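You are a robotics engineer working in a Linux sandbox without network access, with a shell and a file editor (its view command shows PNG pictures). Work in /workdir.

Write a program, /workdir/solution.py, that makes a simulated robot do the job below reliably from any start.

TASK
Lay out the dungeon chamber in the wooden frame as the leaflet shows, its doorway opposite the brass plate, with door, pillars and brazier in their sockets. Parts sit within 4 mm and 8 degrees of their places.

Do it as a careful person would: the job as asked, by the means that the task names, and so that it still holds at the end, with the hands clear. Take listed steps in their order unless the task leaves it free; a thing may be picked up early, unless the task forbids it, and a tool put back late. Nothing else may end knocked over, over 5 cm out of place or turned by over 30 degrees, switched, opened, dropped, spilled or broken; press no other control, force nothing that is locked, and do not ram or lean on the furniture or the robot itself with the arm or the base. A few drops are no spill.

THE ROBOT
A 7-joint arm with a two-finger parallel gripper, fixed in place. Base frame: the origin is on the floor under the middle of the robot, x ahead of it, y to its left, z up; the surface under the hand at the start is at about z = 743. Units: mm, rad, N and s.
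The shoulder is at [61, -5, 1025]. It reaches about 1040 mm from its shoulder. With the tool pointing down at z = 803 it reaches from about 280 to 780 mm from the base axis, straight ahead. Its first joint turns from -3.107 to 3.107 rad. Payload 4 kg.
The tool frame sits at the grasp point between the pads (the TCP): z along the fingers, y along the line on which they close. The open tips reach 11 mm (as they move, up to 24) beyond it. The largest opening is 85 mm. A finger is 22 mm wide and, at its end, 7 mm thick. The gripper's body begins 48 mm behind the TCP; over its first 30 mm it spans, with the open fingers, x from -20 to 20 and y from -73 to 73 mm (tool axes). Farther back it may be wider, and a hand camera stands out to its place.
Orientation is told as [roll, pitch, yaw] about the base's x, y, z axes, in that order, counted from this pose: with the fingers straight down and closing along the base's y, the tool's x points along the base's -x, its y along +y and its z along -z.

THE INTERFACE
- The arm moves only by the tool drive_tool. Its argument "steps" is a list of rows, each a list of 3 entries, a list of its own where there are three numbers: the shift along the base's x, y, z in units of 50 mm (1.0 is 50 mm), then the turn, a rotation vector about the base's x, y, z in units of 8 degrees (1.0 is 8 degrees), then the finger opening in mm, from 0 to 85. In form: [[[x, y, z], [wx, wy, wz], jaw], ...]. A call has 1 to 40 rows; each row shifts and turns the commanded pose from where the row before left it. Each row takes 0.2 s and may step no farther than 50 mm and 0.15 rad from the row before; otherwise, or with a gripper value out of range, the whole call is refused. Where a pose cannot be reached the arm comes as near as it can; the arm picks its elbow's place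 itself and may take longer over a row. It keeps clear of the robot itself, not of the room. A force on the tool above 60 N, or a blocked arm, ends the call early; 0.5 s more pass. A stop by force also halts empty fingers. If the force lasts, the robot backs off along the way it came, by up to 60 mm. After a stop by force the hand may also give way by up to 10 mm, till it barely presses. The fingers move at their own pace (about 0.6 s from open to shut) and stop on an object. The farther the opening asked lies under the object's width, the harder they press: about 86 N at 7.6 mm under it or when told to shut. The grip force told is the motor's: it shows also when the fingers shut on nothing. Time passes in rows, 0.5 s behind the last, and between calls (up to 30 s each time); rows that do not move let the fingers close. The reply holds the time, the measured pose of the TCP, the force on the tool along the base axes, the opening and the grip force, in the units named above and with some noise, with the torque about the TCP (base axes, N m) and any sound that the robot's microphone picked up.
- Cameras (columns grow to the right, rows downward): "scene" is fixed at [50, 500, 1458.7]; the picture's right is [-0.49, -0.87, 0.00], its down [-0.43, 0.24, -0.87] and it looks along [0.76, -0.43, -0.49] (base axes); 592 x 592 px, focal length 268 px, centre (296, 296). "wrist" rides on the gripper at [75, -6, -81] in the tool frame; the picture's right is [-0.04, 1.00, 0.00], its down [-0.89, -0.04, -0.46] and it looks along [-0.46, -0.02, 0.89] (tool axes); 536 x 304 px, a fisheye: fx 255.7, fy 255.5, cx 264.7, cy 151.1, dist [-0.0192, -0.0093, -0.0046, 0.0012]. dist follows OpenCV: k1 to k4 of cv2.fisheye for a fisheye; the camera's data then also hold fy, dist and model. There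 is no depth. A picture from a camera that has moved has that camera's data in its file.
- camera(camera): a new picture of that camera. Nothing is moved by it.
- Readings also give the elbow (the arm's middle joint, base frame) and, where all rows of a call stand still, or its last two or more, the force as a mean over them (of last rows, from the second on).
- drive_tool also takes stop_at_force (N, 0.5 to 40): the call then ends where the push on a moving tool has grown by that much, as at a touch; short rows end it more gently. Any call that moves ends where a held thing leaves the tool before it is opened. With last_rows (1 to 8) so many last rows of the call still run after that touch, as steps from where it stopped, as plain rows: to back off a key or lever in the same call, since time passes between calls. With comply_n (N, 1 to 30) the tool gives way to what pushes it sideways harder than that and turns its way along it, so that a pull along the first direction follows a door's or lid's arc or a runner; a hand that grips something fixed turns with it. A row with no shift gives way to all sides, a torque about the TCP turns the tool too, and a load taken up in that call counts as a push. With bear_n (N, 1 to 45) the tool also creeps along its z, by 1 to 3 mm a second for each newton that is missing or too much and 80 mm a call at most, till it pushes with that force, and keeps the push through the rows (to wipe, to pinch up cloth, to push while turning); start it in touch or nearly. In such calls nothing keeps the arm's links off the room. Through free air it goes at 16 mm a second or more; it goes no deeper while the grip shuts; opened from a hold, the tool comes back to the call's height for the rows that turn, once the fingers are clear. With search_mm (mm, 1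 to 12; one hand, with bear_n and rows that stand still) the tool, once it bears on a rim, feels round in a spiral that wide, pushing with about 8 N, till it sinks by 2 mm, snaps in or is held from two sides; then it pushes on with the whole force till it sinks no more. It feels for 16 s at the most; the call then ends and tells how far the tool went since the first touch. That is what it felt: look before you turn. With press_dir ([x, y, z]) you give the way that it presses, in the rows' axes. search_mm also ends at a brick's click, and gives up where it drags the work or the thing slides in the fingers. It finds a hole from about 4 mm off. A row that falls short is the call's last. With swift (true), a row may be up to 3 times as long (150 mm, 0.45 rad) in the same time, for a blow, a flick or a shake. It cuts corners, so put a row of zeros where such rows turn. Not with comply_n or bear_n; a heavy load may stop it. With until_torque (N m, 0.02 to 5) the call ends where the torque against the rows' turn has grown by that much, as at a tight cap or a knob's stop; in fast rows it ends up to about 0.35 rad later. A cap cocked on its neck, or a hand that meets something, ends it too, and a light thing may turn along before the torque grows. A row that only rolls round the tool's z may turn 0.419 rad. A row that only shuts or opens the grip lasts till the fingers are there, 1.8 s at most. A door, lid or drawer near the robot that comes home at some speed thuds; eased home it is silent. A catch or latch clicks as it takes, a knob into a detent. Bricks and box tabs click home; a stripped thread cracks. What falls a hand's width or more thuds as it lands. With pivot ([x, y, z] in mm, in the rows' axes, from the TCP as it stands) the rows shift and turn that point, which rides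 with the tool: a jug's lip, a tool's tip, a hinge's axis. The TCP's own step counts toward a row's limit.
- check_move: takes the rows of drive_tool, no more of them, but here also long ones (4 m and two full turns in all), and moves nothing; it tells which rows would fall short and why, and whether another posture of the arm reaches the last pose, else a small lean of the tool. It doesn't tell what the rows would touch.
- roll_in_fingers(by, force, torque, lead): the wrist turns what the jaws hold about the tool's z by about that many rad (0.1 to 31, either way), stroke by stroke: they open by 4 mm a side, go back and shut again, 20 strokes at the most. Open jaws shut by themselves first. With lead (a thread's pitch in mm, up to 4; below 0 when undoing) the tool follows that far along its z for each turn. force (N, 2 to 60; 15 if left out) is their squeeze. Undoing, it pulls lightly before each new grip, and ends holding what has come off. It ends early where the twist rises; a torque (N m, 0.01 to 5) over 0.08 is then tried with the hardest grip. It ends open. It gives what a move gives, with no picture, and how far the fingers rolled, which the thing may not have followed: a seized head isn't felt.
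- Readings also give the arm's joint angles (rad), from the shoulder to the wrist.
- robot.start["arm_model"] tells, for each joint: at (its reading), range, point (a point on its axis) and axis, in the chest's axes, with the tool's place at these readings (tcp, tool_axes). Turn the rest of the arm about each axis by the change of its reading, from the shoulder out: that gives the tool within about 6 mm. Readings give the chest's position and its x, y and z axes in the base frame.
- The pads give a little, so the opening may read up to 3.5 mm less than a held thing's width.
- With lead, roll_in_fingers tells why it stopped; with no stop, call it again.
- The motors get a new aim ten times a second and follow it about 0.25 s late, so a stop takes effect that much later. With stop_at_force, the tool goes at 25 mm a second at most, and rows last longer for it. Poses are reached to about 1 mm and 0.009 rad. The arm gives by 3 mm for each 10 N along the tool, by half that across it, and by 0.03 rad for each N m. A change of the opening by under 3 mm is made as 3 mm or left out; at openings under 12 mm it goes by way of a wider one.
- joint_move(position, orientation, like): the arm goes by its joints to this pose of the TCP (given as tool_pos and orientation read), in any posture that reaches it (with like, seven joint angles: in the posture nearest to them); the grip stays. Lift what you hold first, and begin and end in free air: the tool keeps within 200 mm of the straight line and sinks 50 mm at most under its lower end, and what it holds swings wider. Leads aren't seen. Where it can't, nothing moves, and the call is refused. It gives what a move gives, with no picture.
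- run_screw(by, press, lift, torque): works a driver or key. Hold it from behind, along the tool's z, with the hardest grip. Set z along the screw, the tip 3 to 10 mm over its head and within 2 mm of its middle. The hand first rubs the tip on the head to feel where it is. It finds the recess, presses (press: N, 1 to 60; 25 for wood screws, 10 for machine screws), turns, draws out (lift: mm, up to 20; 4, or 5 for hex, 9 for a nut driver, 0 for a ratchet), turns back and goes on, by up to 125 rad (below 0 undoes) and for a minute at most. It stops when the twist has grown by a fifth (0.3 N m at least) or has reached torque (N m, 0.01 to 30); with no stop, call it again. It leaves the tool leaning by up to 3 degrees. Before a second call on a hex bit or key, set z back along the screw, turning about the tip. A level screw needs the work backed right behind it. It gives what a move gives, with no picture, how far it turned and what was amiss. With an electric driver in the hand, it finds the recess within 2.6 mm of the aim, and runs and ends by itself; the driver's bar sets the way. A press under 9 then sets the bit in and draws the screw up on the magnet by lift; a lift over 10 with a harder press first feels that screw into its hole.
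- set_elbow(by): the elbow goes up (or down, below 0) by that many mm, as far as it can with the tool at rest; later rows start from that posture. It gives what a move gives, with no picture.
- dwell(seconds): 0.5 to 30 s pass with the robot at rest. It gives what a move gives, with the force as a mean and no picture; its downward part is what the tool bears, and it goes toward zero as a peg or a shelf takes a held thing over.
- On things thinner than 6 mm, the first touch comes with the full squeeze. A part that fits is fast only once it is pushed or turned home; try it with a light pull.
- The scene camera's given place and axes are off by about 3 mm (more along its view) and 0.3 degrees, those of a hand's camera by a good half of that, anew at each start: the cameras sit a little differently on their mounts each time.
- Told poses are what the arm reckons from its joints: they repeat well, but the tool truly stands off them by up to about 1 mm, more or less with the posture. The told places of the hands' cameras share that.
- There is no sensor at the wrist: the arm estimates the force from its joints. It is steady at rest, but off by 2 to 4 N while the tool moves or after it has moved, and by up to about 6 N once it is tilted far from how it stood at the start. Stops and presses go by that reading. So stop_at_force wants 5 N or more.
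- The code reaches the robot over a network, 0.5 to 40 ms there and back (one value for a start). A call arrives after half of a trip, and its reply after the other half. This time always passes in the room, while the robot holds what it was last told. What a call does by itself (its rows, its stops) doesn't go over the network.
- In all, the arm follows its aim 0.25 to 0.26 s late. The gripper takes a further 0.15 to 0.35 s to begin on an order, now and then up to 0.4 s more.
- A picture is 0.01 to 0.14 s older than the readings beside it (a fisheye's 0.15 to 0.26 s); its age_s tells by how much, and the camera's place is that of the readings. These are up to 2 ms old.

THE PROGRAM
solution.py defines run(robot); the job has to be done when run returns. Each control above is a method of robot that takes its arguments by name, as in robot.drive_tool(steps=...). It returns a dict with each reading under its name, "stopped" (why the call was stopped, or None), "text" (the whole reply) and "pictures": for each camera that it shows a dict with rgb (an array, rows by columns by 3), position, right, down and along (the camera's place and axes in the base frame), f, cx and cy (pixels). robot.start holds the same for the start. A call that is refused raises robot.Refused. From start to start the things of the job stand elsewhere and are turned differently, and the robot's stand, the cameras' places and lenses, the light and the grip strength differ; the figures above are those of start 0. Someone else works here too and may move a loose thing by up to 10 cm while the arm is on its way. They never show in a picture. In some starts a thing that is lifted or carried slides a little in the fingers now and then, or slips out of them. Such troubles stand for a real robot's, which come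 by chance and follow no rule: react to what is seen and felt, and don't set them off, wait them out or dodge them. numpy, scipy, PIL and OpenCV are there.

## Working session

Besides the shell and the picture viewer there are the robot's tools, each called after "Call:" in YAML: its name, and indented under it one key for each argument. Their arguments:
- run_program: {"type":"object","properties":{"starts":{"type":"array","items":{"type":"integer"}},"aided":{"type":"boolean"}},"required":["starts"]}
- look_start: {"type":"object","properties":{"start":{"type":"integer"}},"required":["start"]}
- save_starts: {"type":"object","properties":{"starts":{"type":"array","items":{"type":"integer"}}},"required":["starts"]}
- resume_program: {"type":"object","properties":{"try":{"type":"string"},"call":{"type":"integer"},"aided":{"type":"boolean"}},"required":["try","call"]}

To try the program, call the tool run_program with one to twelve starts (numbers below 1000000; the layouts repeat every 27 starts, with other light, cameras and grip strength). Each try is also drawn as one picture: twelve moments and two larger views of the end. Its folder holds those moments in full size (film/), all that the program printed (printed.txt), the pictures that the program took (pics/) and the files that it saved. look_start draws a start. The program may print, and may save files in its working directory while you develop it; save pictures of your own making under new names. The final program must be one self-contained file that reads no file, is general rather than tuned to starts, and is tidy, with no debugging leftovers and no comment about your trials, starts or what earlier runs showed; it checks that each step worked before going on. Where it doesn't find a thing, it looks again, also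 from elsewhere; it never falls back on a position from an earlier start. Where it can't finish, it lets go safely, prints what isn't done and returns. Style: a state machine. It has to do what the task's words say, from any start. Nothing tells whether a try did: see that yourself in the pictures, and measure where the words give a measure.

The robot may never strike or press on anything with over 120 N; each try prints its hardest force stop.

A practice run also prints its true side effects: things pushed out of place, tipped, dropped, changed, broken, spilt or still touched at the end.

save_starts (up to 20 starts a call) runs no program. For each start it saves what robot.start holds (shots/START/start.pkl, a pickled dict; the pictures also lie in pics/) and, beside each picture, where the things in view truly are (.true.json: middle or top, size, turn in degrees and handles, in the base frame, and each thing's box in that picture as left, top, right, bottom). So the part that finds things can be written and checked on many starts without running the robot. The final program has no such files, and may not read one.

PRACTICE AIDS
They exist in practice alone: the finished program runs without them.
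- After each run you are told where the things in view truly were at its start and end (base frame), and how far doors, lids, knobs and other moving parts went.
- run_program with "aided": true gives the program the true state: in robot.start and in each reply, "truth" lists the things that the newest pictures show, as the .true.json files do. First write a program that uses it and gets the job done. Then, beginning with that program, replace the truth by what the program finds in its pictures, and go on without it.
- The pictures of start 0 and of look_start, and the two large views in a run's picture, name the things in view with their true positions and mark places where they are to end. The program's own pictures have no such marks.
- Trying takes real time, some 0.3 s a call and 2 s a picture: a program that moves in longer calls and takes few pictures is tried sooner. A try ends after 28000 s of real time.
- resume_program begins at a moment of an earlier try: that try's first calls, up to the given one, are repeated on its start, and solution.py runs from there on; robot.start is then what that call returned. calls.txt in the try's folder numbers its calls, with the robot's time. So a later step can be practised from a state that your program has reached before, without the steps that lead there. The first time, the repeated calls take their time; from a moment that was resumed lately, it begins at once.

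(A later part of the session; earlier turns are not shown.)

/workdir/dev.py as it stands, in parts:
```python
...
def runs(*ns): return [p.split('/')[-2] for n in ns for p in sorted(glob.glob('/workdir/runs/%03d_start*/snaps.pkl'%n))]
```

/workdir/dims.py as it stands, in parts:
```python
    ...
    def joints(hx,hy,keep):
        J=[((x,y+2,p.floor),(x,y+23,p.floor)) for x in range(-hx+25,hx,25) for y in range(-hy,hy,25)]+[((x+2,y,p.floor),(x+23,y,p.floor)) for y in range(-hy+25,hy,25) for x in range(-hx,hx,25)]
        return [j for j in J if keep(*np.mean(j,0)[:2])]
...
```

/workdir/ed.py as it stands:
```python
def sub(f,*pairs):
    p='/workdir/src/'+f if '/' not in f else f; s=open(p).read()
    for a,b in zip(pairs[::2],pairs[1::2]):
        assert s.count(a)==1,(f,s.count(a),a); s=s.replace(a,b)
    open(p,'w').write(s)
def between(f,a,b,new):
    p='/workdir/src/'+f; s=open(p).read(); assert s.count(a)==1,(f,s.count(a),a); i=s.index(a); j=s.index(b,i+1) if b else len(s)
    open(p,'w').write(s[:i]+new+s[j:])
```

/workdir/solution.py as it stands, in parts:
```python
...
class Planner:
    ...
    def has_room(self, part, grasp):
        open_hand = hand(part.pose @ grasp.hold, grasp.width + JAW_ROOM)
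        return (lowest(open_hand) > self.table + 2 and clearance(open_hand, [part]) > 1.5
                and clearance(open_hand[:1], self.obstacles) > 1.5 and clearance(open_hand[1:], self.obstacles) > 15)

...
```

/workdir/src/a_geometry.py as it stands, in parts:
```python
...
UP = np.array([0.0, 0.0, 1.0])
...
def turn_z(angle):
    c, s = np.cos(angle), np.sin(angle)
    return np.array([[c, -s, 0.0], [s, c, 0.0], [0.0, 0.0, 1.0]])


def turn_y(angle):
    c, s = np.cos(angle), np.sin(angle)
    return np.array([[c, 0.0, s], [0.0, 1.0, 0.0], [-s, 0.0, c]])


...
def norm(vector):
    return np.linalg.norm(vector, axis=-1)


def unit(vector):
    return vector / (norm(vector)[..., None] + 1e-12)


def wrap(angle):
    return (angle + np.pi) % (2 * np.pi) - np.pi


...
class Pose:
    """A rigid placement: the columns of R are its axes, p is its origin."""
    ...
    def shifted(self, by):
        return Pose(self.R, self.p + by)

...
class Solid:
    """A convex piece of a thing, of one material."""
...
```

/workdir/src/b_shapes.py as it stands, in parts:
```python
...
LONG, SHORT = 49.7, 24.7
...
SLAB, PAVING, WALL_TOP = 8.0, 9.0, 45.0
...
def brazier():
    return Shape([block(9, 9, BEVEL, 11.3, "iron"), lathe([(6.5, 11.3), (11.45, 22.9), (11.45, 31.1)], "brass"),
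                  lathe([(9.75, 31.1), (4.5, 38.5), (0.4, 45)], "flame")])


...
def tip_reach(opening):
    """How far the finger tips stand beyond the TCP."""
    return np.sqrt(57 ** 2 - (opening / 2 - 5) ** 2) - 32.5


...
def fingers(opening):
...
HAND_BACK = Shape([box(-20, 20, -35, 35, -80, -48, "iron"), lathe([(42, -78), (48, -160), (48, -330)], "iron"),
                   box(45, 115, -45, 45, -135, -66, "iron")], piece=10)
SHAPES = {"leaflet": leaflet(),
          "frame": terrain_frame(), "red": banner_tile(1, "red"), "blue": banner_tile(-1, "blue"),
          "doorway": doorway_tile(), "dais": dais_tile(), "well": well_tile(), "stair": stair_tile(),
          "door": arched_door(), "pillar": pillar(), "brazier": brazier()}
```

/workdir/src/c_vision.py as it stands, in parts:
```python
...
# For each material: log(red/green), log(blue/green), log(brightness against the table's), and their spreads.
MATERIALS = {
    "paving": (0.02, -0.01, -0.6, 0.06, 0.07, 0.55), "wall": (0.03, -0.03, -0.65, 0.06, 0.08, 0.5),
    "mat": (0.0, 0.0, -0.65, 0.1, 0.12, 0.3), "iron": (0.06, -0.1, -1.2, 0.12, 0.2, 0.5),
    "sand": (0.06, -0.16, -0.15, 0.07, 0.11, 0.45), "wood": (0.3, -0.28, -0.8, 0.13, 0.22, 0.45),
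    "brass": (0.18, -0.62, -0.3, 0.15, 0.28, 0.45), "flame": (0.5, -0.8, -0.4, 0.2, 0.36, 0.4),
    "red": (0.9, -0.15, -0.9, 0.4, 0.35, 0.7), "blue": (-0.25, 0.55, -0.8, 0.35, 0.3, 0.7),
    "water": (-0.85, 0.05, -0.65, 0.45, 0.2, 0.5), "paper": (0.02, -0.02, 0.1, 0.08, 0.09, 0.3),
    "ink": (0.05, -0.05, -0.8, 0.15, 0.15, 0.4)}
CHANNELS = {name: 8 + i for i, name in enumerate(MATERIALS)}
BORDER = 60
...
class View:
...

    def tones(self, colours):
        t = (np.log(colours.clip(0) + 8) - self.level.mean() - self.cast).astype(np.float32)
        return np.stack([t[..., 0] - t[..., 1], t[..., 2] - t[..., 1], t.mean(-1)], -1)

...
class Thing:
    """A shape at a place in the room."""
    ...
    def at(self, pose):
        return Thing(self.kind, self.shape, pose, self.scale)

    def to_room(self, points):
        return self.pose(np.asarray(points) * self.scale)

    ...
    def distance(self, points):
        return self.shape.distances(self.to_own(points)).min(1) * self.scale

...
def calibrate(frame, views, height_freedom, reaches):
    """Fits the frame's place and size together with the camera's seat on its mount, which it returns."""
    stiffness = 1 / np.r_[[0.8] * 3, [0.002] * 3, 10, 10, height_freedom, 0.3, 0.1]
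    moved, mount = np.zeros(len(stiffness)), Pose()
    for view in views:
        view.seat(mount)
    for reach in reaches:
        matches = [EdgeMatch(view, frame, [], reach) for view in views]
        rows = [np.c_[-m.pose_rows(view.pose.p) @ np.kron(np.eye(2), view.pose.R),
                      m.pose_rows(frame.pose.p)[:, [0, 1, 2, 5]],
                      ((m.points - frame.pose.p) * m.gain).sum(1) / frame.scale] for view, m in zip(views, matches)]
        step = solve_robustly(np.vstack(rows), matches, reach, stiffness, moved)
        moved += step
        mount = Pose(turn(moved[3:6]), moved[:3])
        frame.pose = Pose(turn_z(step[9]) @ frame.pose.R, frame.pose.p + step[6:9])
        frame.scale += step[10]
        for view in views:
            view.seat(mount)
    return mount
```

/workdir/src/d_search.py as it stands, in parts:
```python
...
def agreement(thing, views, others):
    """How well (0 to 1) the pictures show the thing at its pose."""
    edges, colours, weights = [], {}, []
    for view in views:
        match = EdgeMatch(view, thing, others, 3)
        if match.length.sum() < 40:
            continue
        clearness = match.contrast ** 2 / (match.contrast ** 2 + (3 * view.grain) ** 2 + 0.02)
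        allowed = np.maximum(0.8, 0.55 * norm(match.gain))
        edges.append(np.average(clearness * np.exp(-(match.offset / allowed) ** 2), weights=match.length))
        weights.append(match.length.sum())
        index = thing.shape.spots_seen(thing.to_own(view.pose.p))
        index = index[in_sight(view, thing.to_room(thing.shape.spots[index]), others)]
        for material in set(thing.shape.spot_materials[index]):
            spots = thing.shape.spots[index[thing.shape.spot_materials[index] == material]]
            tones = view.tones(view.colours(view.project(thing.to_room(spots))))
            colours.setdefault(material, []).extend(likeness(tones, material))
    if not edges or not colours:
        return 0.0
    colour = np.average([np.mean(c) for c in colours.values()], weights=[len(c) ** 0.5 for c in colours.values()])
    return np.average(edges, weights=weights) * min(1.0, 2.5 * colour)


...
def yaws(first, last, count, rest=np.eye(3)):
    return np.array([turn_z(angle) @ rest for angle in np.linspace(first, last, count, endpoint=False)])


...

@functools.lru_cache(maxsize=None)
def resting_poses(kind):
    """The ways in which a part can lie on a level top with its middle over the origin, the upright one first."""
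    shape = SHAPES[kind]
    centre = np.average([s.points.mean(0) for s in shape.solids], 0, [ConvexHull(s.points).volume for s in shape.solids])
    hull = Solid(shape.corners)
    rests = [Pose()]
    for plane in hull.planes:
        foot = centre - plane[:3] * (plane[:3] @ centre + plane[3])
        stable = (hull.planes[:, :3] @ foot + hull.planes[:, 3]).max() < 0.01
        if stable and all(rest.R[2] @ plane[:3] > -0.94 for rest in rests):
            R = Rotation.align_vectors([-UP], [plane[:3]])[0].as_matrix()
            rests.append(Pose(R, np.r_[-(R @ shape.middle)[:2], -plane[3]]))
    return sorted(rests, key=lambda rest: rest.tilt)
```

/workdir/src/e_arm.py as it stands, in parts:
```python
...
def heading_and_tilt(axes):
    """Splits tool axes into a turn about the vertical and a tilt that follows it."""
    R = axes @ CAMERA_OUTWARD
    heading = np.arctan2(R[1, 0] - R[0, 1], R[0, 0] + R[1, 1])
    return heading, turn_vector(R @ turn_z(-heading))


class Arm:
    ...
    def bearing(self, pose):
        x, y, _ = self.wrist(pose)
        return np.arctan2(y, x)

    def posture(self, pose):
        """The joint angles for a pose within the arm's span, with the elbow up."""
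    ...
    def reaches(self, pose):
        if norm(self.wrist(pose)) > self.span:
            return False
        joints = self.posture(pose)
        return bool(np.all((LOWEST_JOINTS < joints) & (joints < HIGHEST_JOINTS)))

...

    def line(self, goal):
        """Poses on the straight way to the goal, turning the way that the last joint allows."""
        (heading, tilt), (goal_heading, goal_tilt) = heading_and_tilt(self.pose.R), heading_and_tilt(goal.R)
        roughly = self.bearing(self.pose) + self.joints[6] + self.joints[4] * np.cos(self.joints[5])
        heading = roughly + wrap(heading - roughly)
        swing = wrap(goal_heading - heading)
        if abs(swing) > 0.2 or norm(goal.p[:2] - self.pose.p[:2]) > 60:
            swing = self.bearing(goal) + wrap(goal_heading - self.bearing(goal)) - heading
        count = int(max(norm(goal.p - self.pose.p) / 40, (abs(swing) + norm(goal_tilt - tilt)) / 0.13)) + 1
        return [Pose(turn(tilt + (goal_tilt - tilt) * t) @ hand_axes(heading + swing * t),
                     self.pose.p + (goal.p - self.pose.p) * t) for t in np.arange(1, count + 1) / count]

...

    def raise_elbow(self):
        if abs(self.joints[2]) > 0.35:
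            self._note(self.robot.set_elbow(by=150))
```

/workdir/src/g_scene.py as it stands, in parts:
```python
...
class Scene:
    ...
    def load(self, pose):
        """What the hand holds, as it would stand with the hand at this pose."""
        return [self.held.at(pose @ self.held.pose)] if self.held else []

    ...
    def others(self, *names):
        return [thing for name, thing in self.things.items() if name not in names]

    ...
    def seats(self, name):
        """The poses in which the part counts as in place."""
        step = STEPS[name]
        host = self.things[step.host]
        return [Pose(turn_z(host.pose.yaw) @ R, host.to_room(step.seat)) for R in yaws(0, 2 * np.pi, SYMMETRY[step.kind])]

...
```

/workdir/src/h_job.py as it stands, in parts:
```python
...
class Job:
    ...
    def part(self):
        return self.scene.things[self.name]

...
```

```bash
cd /workdir && python3 - <<'E'
from dev import *
np.set_printoptions(precision=2,suppress=True)
for run in runs(13):
    C=pickle.load(open(f'runs/{run}/rec.pkl','rb'))[1]; Q=np.array([c[2]['joint angles'] for c in C[3:] if 'joint angles' in c[2]]); print(Q.min(0),Q.max(0))
E
grep -h -A1 ^CHECK runs/013*/trace.txt | grep see | sed 's/ err.*//; s/ *see //' | sort | awk 'NR%2==0'; grep -h "height" runs/013*/trace.txt | awk '{printf "%s ",$2}'
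python3 - <<'E'
from ed import *
between('e_arm.py','    def line','        count = int(max(norm(goal','''    def _wound_heading(self, pose, joints):
        """The pose's heading, counted on through as much of a turn as the joints have made."""
        roughly = self.bearing(pose) + joints[6] + joints[4] * np.cos(joints[5])
        return roughly + wrap(heading_and_tilt(pose.R)[0] - roughly)

    def line(self, goal):
        """Poses on the straight way to the goal, turning the way that the last joint allows."""
        tilt, goal_tilt = heading_and_tilt(self.pose.R)[1], heading_and_tilt(goal.R)[1]
        heading = self._wound_heading(self.pose, self.joints)
        swing = self._wound_heading(goal, self.posture(goal)) - heading
        if abs(wrap(swing)) < 0.2 and norm(goal.p[:2] - self.pose.p[:2]) < 60:
            swing = wrap(swing)
''')
between('e_arm.py','\n    def raise_elbow',None,'')
sub('c_vision.py',"np.r_[[0.8] * 3, [0.002] * 3, 10, 10,","np.r_[1.0, 1.0, 2.5, [0.0025] * 3, 10, 10,")
between('c_vision.py','MATERIALS = {','CHANNELS','''MATERIALS = {
    "paving": (0.0, 0.04, -0.55, 0.06, 0.07, 0.55), "wall": (0.0, 0.03, -0.65, 0.06, 0.08, 0.5),
    "mat": (-0.03, 0.07, -0.6, 0.1, 0.12, 0.3), "iron": (0.03, 0.0, -1.3, 0.12, 0.2, 0.55),
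    "sand": (0.05, -0.14, -0.2, 0.07, 0.11, 0.45), "wood": (0.24, -0.17, -0.75, 0.13, 0.2, 0.45),
    "brass": (0.17, -0.56, -0.4, 0.15, 0.3, 0.5), "flame": (0.52, -0.72, -0.65, 0.25, 0.36, 0.5),
    "red": (0.85, -0.05, -0.85, 0.4, 0.35, 0.7), "blue": (-0.27, 0.6, -0.7, 0.35, 0.3, 0.7),
    "water": (-0.9, 0.15, -0.7, 0.45, 0.2, 0.5), "paper": (0.02, -0.03, 0.1, 0.08, 0.09, 0.3),
    "ink": (0.01, 0.05, -0.8, 0.15, 0.15, 0.4)}
''')
sub('c_vision.py','''    def tones(self, colours):
''','''    def tones(self, colours):
        """Colours in the terms of MATERIALS, without the warm tint that the table lends to shade."""
''',"        return np.stack([t[..., 0] - t[..., 1], t[..., 2] - t[..., 1], t.mean(-1)], -1)","        light = t.mean(-1)\n        return np.stack([t[..., 0] - t[..., 1] + 0.05 * light, t[..., 2] - t[..., 1] - 0.12 * light, light], -1)")
sub('d_search.py',"min(1.0, 2.5 * colour)","min(1.0, 2.5 * colour) ** 0.5")
between('d_search.py','@functools.lru_cache',None,'''@functools.lru_cache(maxsize=None)
def resting_poses(kind):
    """The different ways in which a part can lie on a level top, over the origin; the upright one first."""
    shape = SHAPES[kind]
    volumes = [ConvexHull(solid.points).volume for solid in shape.solids]
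    centre = np.average([solid.points.mean(0) for solid in shape.solids], 0, volumes)
    planes = Solid(shape.corners).planes
    heights = -planes[:, :3] @ centre - planes[:, 3]
    rests = [Pose()]
    for i in np.argsort(heights):
        down = planes[i, :3]
        stable = (planes[:, :3] @ down * heights[i] < heights + 0.01).all() and heights[i] < 0.65 * shape.radius
        if stable and all((yaws(0, 2 * np.pi, SYMMETRY[kind]) @ down @ rest.R[2]).min() > -0.94 for rest in rests):
            R = Rotation.align_vectors([-UP], [down])[0].as_matrix()
            rests.append(Pose(R, np.r_[-(R @ shape.middle)[:2], -planes[i, 3]]))
    return sorted(rests, key=lambda rest: rest.tilt)
''')
sub('b_shapes.py','''"brazier": brazier()}
''','''"brazier": brazier()}
SYMMETRY = {"red": 1, "blue": 1, "doorway": 1, "dais": 2, "well": 1, "stair": 1, "door": 2, "pillar": 4, "brazier": 4}
''')
E
cat > src/f_grasps.py <<'E'


# ---------------------------------------------------------------- taking hold

# A place where a part can be pinched: its middle, the line on which the fingers close, the width there, how far the
# tips should go past it, and a cost. What costs ROUGH or more only serves to fetch a part nearer or to stand it up.
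Grip = namedtuple("Grip", "point closing width depth cost")
# One way to use a grip; the hold is the hand's pose in the part's axes.
Grasp = namedtuple("Grasp", "hold width opening cost")
ROUGH = 10
X, Y, Z = np.eye(3)
ALL_ROUND = [turn_z(k * np.pi / 4) @ X for k in range(4)]


def banner_grips(m):
    return [Grip((-19 * m, 5, 34), X, 9.8, 20, 0), Grip((5 * m, 43.4, 34), Y, 10.6, 20, 2),
            Grip((-19 * m, -35, 34), X, 9.8, 20, ROUGH), Grip((0, -38, 4.5), X, 2 * SHORT, 12, ROUGH + 4),
            Grip((0, 38, 4.5), X, 2 * SHORT, 12, ROUGH + 4)]


def slab_grips(*places):
    return [Grip((x, 0, 4.5), Y, 2 * SHORT, 12, ROUGH + 4) for x in places]


GRIPS = {
    "red": banner_grips(1),
    "blue": banner_grips(-1),
    "doorway": [Grip((34, 19, 34), Y, 9.8, 20, 0), Grip((36.6, 19, 34), X, 24.4, 18, ROUGH),
                Grip((-34, 19, 34), Y, 9.8, 20, 0), Grip((-36.6, 19, 34), X, 24.4, 18, ROUGH),
                Grip((0, -14, 4.5), Z, PAVING, 12, ROUGH), *slab_grips(0)],
    "dais": [Grip((0, 0, 22), Y, 29.8, 8, 0), Grip((0, 0, 22), X, 43.8, 8, 1), *slab_grips(38, -38),
             *[Grip((40 * m, 14 * n, 4.5), Z, PAVING, 12, ROUGH) for m in (1, -1) for n in (1, -1)]],
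    "well": [Grip((-44, 0, 34), X, 9.8, 20, 0), Grip((6, 0, 22), Y, 34, 10.5, 2), *slab_grips(38, -38)],
    "stair": [Grip((20, 0, 28), Y, 32, 15, 0), Grip((33, 0, 35), X, 31.6, 3, ROUGH), *slab_grips(38, -38),
              *[Grip((-34, 14 * n, 4.5), Z, PAVING, 12, ROUGH) for n in (1, -1)]],
    "door": [Grip((0, 0, 44), Y, 9.7, 20, 0), Grip((0, 0, 28), X, 44, 16, ROUGH), Grip((0, 0, 29), Z, 58.2, 8, ROUGH + 8)],
    "pillar": [*[Grip((0, 0, z), line, 17.7, 19, cost) for line in (X, Y) for z, cost in ((51.8, 0), (5, ROUGH + 4))],
               *[Grip((0, 0, 29), line, 14.7, 10, ROUGH + 4) for line in ALL_ROUND], Grip((0, 0, 28), Z, 56, 8, ROUGH + 8)],
    "brazier": [*[Grip((0, 0, 27), line, 22.9, 17, k % 2) for k, line in enumerate(ALL_ROUND)],
                *[Grip((0, 0, 6), line, 18, 8, ROUGH + 4) for line in (X, Y)]]}


def hand(pose, opening):
    return [Thing("fingers", fingers(round(opening)), pose, 1.0), Thing("hand", HAND_BACK, pose, 1.0)]


def clearance(things, others):
    """About how near (mm) any of the things comes to any of the others."""
    gaps = [first.distance(second.to_room(second.shape.points)).min()
            for a, b in itertools.product(things, others) if norm(a.middle - b.middle) < a.radius + b.radius + 20
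            for first, second in ((a, b), (b, a))]
    return min(gaps, default=20.0)


def lowest(things):
    return min(thing.to_room(thing.shape.corners)[:, 2].min() for thing in things)


def grasps(part):
    """Ways to take a part as it lies, the best first."""
    found, down = [], -part.pose.R[2]
    for grip, side in itertools.product(GRIPS[part.kind], (1, -1)):
        closing, width = side * grip.closing, grip.width * part.scale
        if abs(closing @ down) > 0.8:
            continue
        across = unit(np.cross(closing, down))
        upright = np.stack([across, closing, np.cross(across, closing)], 1)
        depths = np.linspace(2, grip.depth * part.scale, 5)
        for lean in np.arange(-7, 8) * 0.13:
            R = upright @ turn_y(lean)
            for depth, aside, room in itertools.product(depths, (0, 5, -5, 8, -8), (14, 7)):
                hold = Pose(R, part.scale * np.array(grip.point) + R @ [aside, 0, depth - tip_reach(width)])
                cost = 22 * abs(lean) + 10 * (closing @ down) ** 2 + 8 * (1 - depth / depths[-1]) + abs(aside) + 14 - room
                found.append(Grasp(hold, width, width + room, round(grip.cost + cost, 2)))
    return sorted(found, key=lambda grasp: grasp.cost)


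class Planner:
    """Chooses grasps that the arm reaches and that leave the hand clear of everything else."""

    def __init__(self, arm, table, obstacles, seats, spots):
        self.arm, self.table, self.obstacles, self.seats, self.spots = arm, table, obstacles, seats, spots
        self.reaches, self.has_room = (functools.lru_cache(maxsize=None)(test) for test in (self._reaches, self._has_room))

    def _reaches(self, part, grasp):
        pose = part.pose @ grasp.hold
        return self.arm.reaches(pose.shifted(50 * UP)) and self.arm.reaches(pose)

    def _has_room(self, part, grasp):
        tips, back = hand(part.pose @ grasp.hold, grasp.opening)
        return (lowest([tips]) > self.table + 2 and lowest([back]) > self.table + 12
                and clearance([tips, back], [part]) > 1.5
                and clearance([tips], self.obstacles) > 1.5 and clearance([back], self.obstacles) > 12)

    def suits(self, grasp, part, there, most_lean):
        return (there.pose.R[2] @ grasp.hold.R[:, 2] < -np.cos(most_lean)
                and self.reaches(part, grasp) and self._reaches(there, grasp)
                and self.has_room(part, grasp) and self._has_room(there, grasp))

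    def direct(self, part):
        """A grasp with which the part can go straight into one of the seats, and that seat's number; or None."""
        def twist(option):
            return sum(self.arm.posture(pose @ option[0].hold)[6] ** 2 for pose in (part.pose, self.seats[option[1]]))
        for _, equals in itertools.groupby(grasps(part), key=lambda grasp: grasp.cost):
            options = [(grasp, seat) for grasp in equals if grasp.cost < ROUGH for seat in range(len(self.seats))]
            for grasp, seat in sorted(options, key=twist):
                if self.suits(grasp, part, part.at(self.seats[seat]), 0.45):
                    return grasp, seat
        return None

    def stopover(self, part, least_gain=-0.8):
        """A grasp and a pose on the table, nearer or more upright, from which the part can go on; or None."""
        ways = grasps(part)
        rests = [rest for rest in resting_poses(part.kind) if rest.tilt <= max(part.pose.tilt - least_gain, 0)]
        for rest, spot, eighths in itertools.product(rests, self.spots, (0, 1, -1, 2, -2, 3, -3, 4)):
            there = part.at(Pose(turn_z(part.pose.yaw + eighths * np.pi / 4), spot) @ Pose(rest.R, rest.p * part.scale))
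            grasp = next((grasp for grasp in ways if self.suits(grasp, part, there, 0.95)), None)
            if grasp and (self.stopover(there, 0.3) if rest.tilt else self.direct(there)):
                return grasp, there.pose
        return None
E
python3 - <<'E'
from dev import *
for k in GRIPS: print(k,[(tuple((-r.R[2]).round(2).tolist())) for r in resting_poses(k)])
E
```

```text
[-0.53  0.29 -0.64  0.55 -0.41 -0.22 -1.95] [0.84 1.21 0.62 2.   0.39 1.49 1.86]
[-0.16  0.34 -0.06  0.36 -0.85 -0.13 -1.69] [1.22 1.29 1.   1.93 0.85 1.57 2.15]
[-0.7   0.3  -0.34  0.36 -0.76 -0.23 -2.04] [0.8  1.23 0.92 1.92 0.3  1.71 2.4 ]
[-0.89  0.3  -0.63  0.35 -0.56 -0.22 -2.06] [0.71 1.3  0.71 1.97 0.43 1.67 2.29]
[-0.53  0.29 -0.56  0.48 -0.95 -0.23 -1.75] [0.82 1.3  1.09 1.9  0.01 1.58 2.6 ]
[-0.53  0.29 -0.57  0.34 -0.43 -0.19 -1.97] [0.83 1.32 0.54 1.91 0.53 1.48 1.96]
blue banner tile True q0.68 d [-0.2 -0.3  0.5] [-0.3 -0.1  0.2]
blue banner tile True q0.70 d [ 0.1 -0.3  1.2] [-0.4  0.3  0.2]
blue banner tile True q0.73 d [ 0.3 -0.4  0.5] [-0.4  0.3  0.1]
brazier True q0.72 d [-0.8  0.4  1.1] [0.2 0.  0.2]
brazier True q0.77 d [1.6 0.3 0.1] [-1.1  0.4 -2.7]
dais tile True q0.75 d [ 0.6 -0.3  0.1] [-0.   0.4 -0.1]
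dais tile True q0.76 d [-0.9  0.3  0.3] [-0.3 -0.2  0.2]
dais tile True q0.78 d [-0.7  0.5  0.7] [-0.9 -0.4 -0.2]
door True q0.76 d [-0.6  0.1 -0.1] [0.2 0.5 0.2]
door True q0.83 d [ 0.1 -0.2  0. ] [ 0.8  0.5 -0.1]
door True q0.87 d [ 0.6 -0.7  0. ] [ 0.  -0.7  0.5]
doorway tile True q0.71 d [-0.1 -0.4  0.5] [ 0.4 -0.2  0.1]
doorway tile True q0.72 d [ 0.1 -0.4  0.1] [ 0.1  0.3 -0. ]
doorway tile True q0.80 d [0.2 0.4 0.7] [-0.3 -0.2  0. ]
left pillar True q0.70 d [-0.4  0.4 -0.4] [-0.1 -0.1  0.3]
left pillar True q0.76 d [ 0.1 -0.3  0.2] [-0.2 -0.1 -0.3]
left pillar True q0.79 d [ 0.8  0.2 -0.2] [-0.3  0.1 -1. ]
red banner tile True q0.69 d [-0.4  0.7 -0.2] [-0.4 -0.   0. ]
red banner tile True q0.72 d [-0.1 -0.1  0.2] [ 0.2  0.2 -0.1]
red banner tile True q0.76 d [0.5 0.7 0.4] [ 0.2 -0.   0.1]
right pillar True q0.76 d [-0.8  0.6 -0. ] [-0.2  0.1 -0.6]
right pillar True q0.79 d [ 0.6  0.2 -0.9] [-0.1 -0.  -0.2]
stair tile True q0.73 d [-0.2 -0.2 -0.4] [-0.5  0.3 -0.2]
stair tile True q0.78 d [ 0.  -0.1  0.5] [-0.4  0.1 -0.1]
stair tile True q0.85 d [-0.  -0.5  1.1] [ 0.2 -0.5  0.1]
well tile True q0.75 d [-0.   0.6 -0.5] [0.3 0.1 0. ]
well tile True q0.77 d [-0.6 -0.1 -1.1] [-0.3  0.5 -0.1]
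well tile True q0.84 d [ 0.1 -0.7  0. ] [0.2 0.6 0. ]
0.4 -0.7 0.2 0.2 2.0 1.1 1.8 -0.5 -1.2 17.8 17.7 17.9 17.3 19.1 18.7 17.8 17.1 17.6 17.8 17.7 17.7 -0.3 -0.0 0.2 0.2 0.6 -0.3 0.3 0.2 -0.3 -0.9 -0.7 0.9 -0.8 0.2 0.4 1.2 1.1 17.9 0.0 1.2 0.4 -0.1 0.4 0.6 1.8 1.8 1.0 0.3 -0.1 -0.7 0.6 -0.5 -0.3 0.9 -0.1 0.1 0.6 0.1 -0.1 -0.4 -0.4 0.5 -0.0 1.4 -0.5 -0.7 0.6 -0.1 -0.2 red [(-0.0, -0.0, -1.0), (-1.0, -0.0, 0.03), (1.0, -0.0, 0.03), (0.65, -0.28, 0.71), (-0.0, -0.0, 1.0)]
blue [(-0.0, -0.0, -1.0), (1.0, -0.0, 0.03), (-1.0, -0.0, 0.03), (-0.65, -0.28, 0.71), (-0.0, -0.0, 1.0)]
doorway [(-0.0, -0.0, -1.0), (0.0, 1.0, 0.03), (-0.0, -0.68, 0.73)]
dais [(-0.0, -0.0, -1.0), (-0.0, -0.87, 0.5), (0.0, -0.0, 1.0)]
well [(-0.0, -0.0, -1.0), (0.0, 1.0, 0.03), (-0.0, -1.0, 0.03), (0.29, -0.0, 0.96)]
stair [(-0.0, -0.0, -1.0), (-0.0, -1.0, 0.03), (0.0, 1.0, 0.03), (1.0, -0.0, 0.03), (-0.41, -0.0, 0.91)]
door [(-0.0, -0.0, -1.0), (-0.0, -1.0, 0.05), (-0.98, -0.0, 0.2), (0.83, -0.0, 0.56), (0.56, -0.0, 0.83), (0.2, -0.0, 0.98)]
pillar [(-0.0, -0.0, -1.0), (-1.0, -0.0, 0.0)]
brazier [(-0.0, -0.0, -1.0), (-0.99, -0.0, -0.11)]
```

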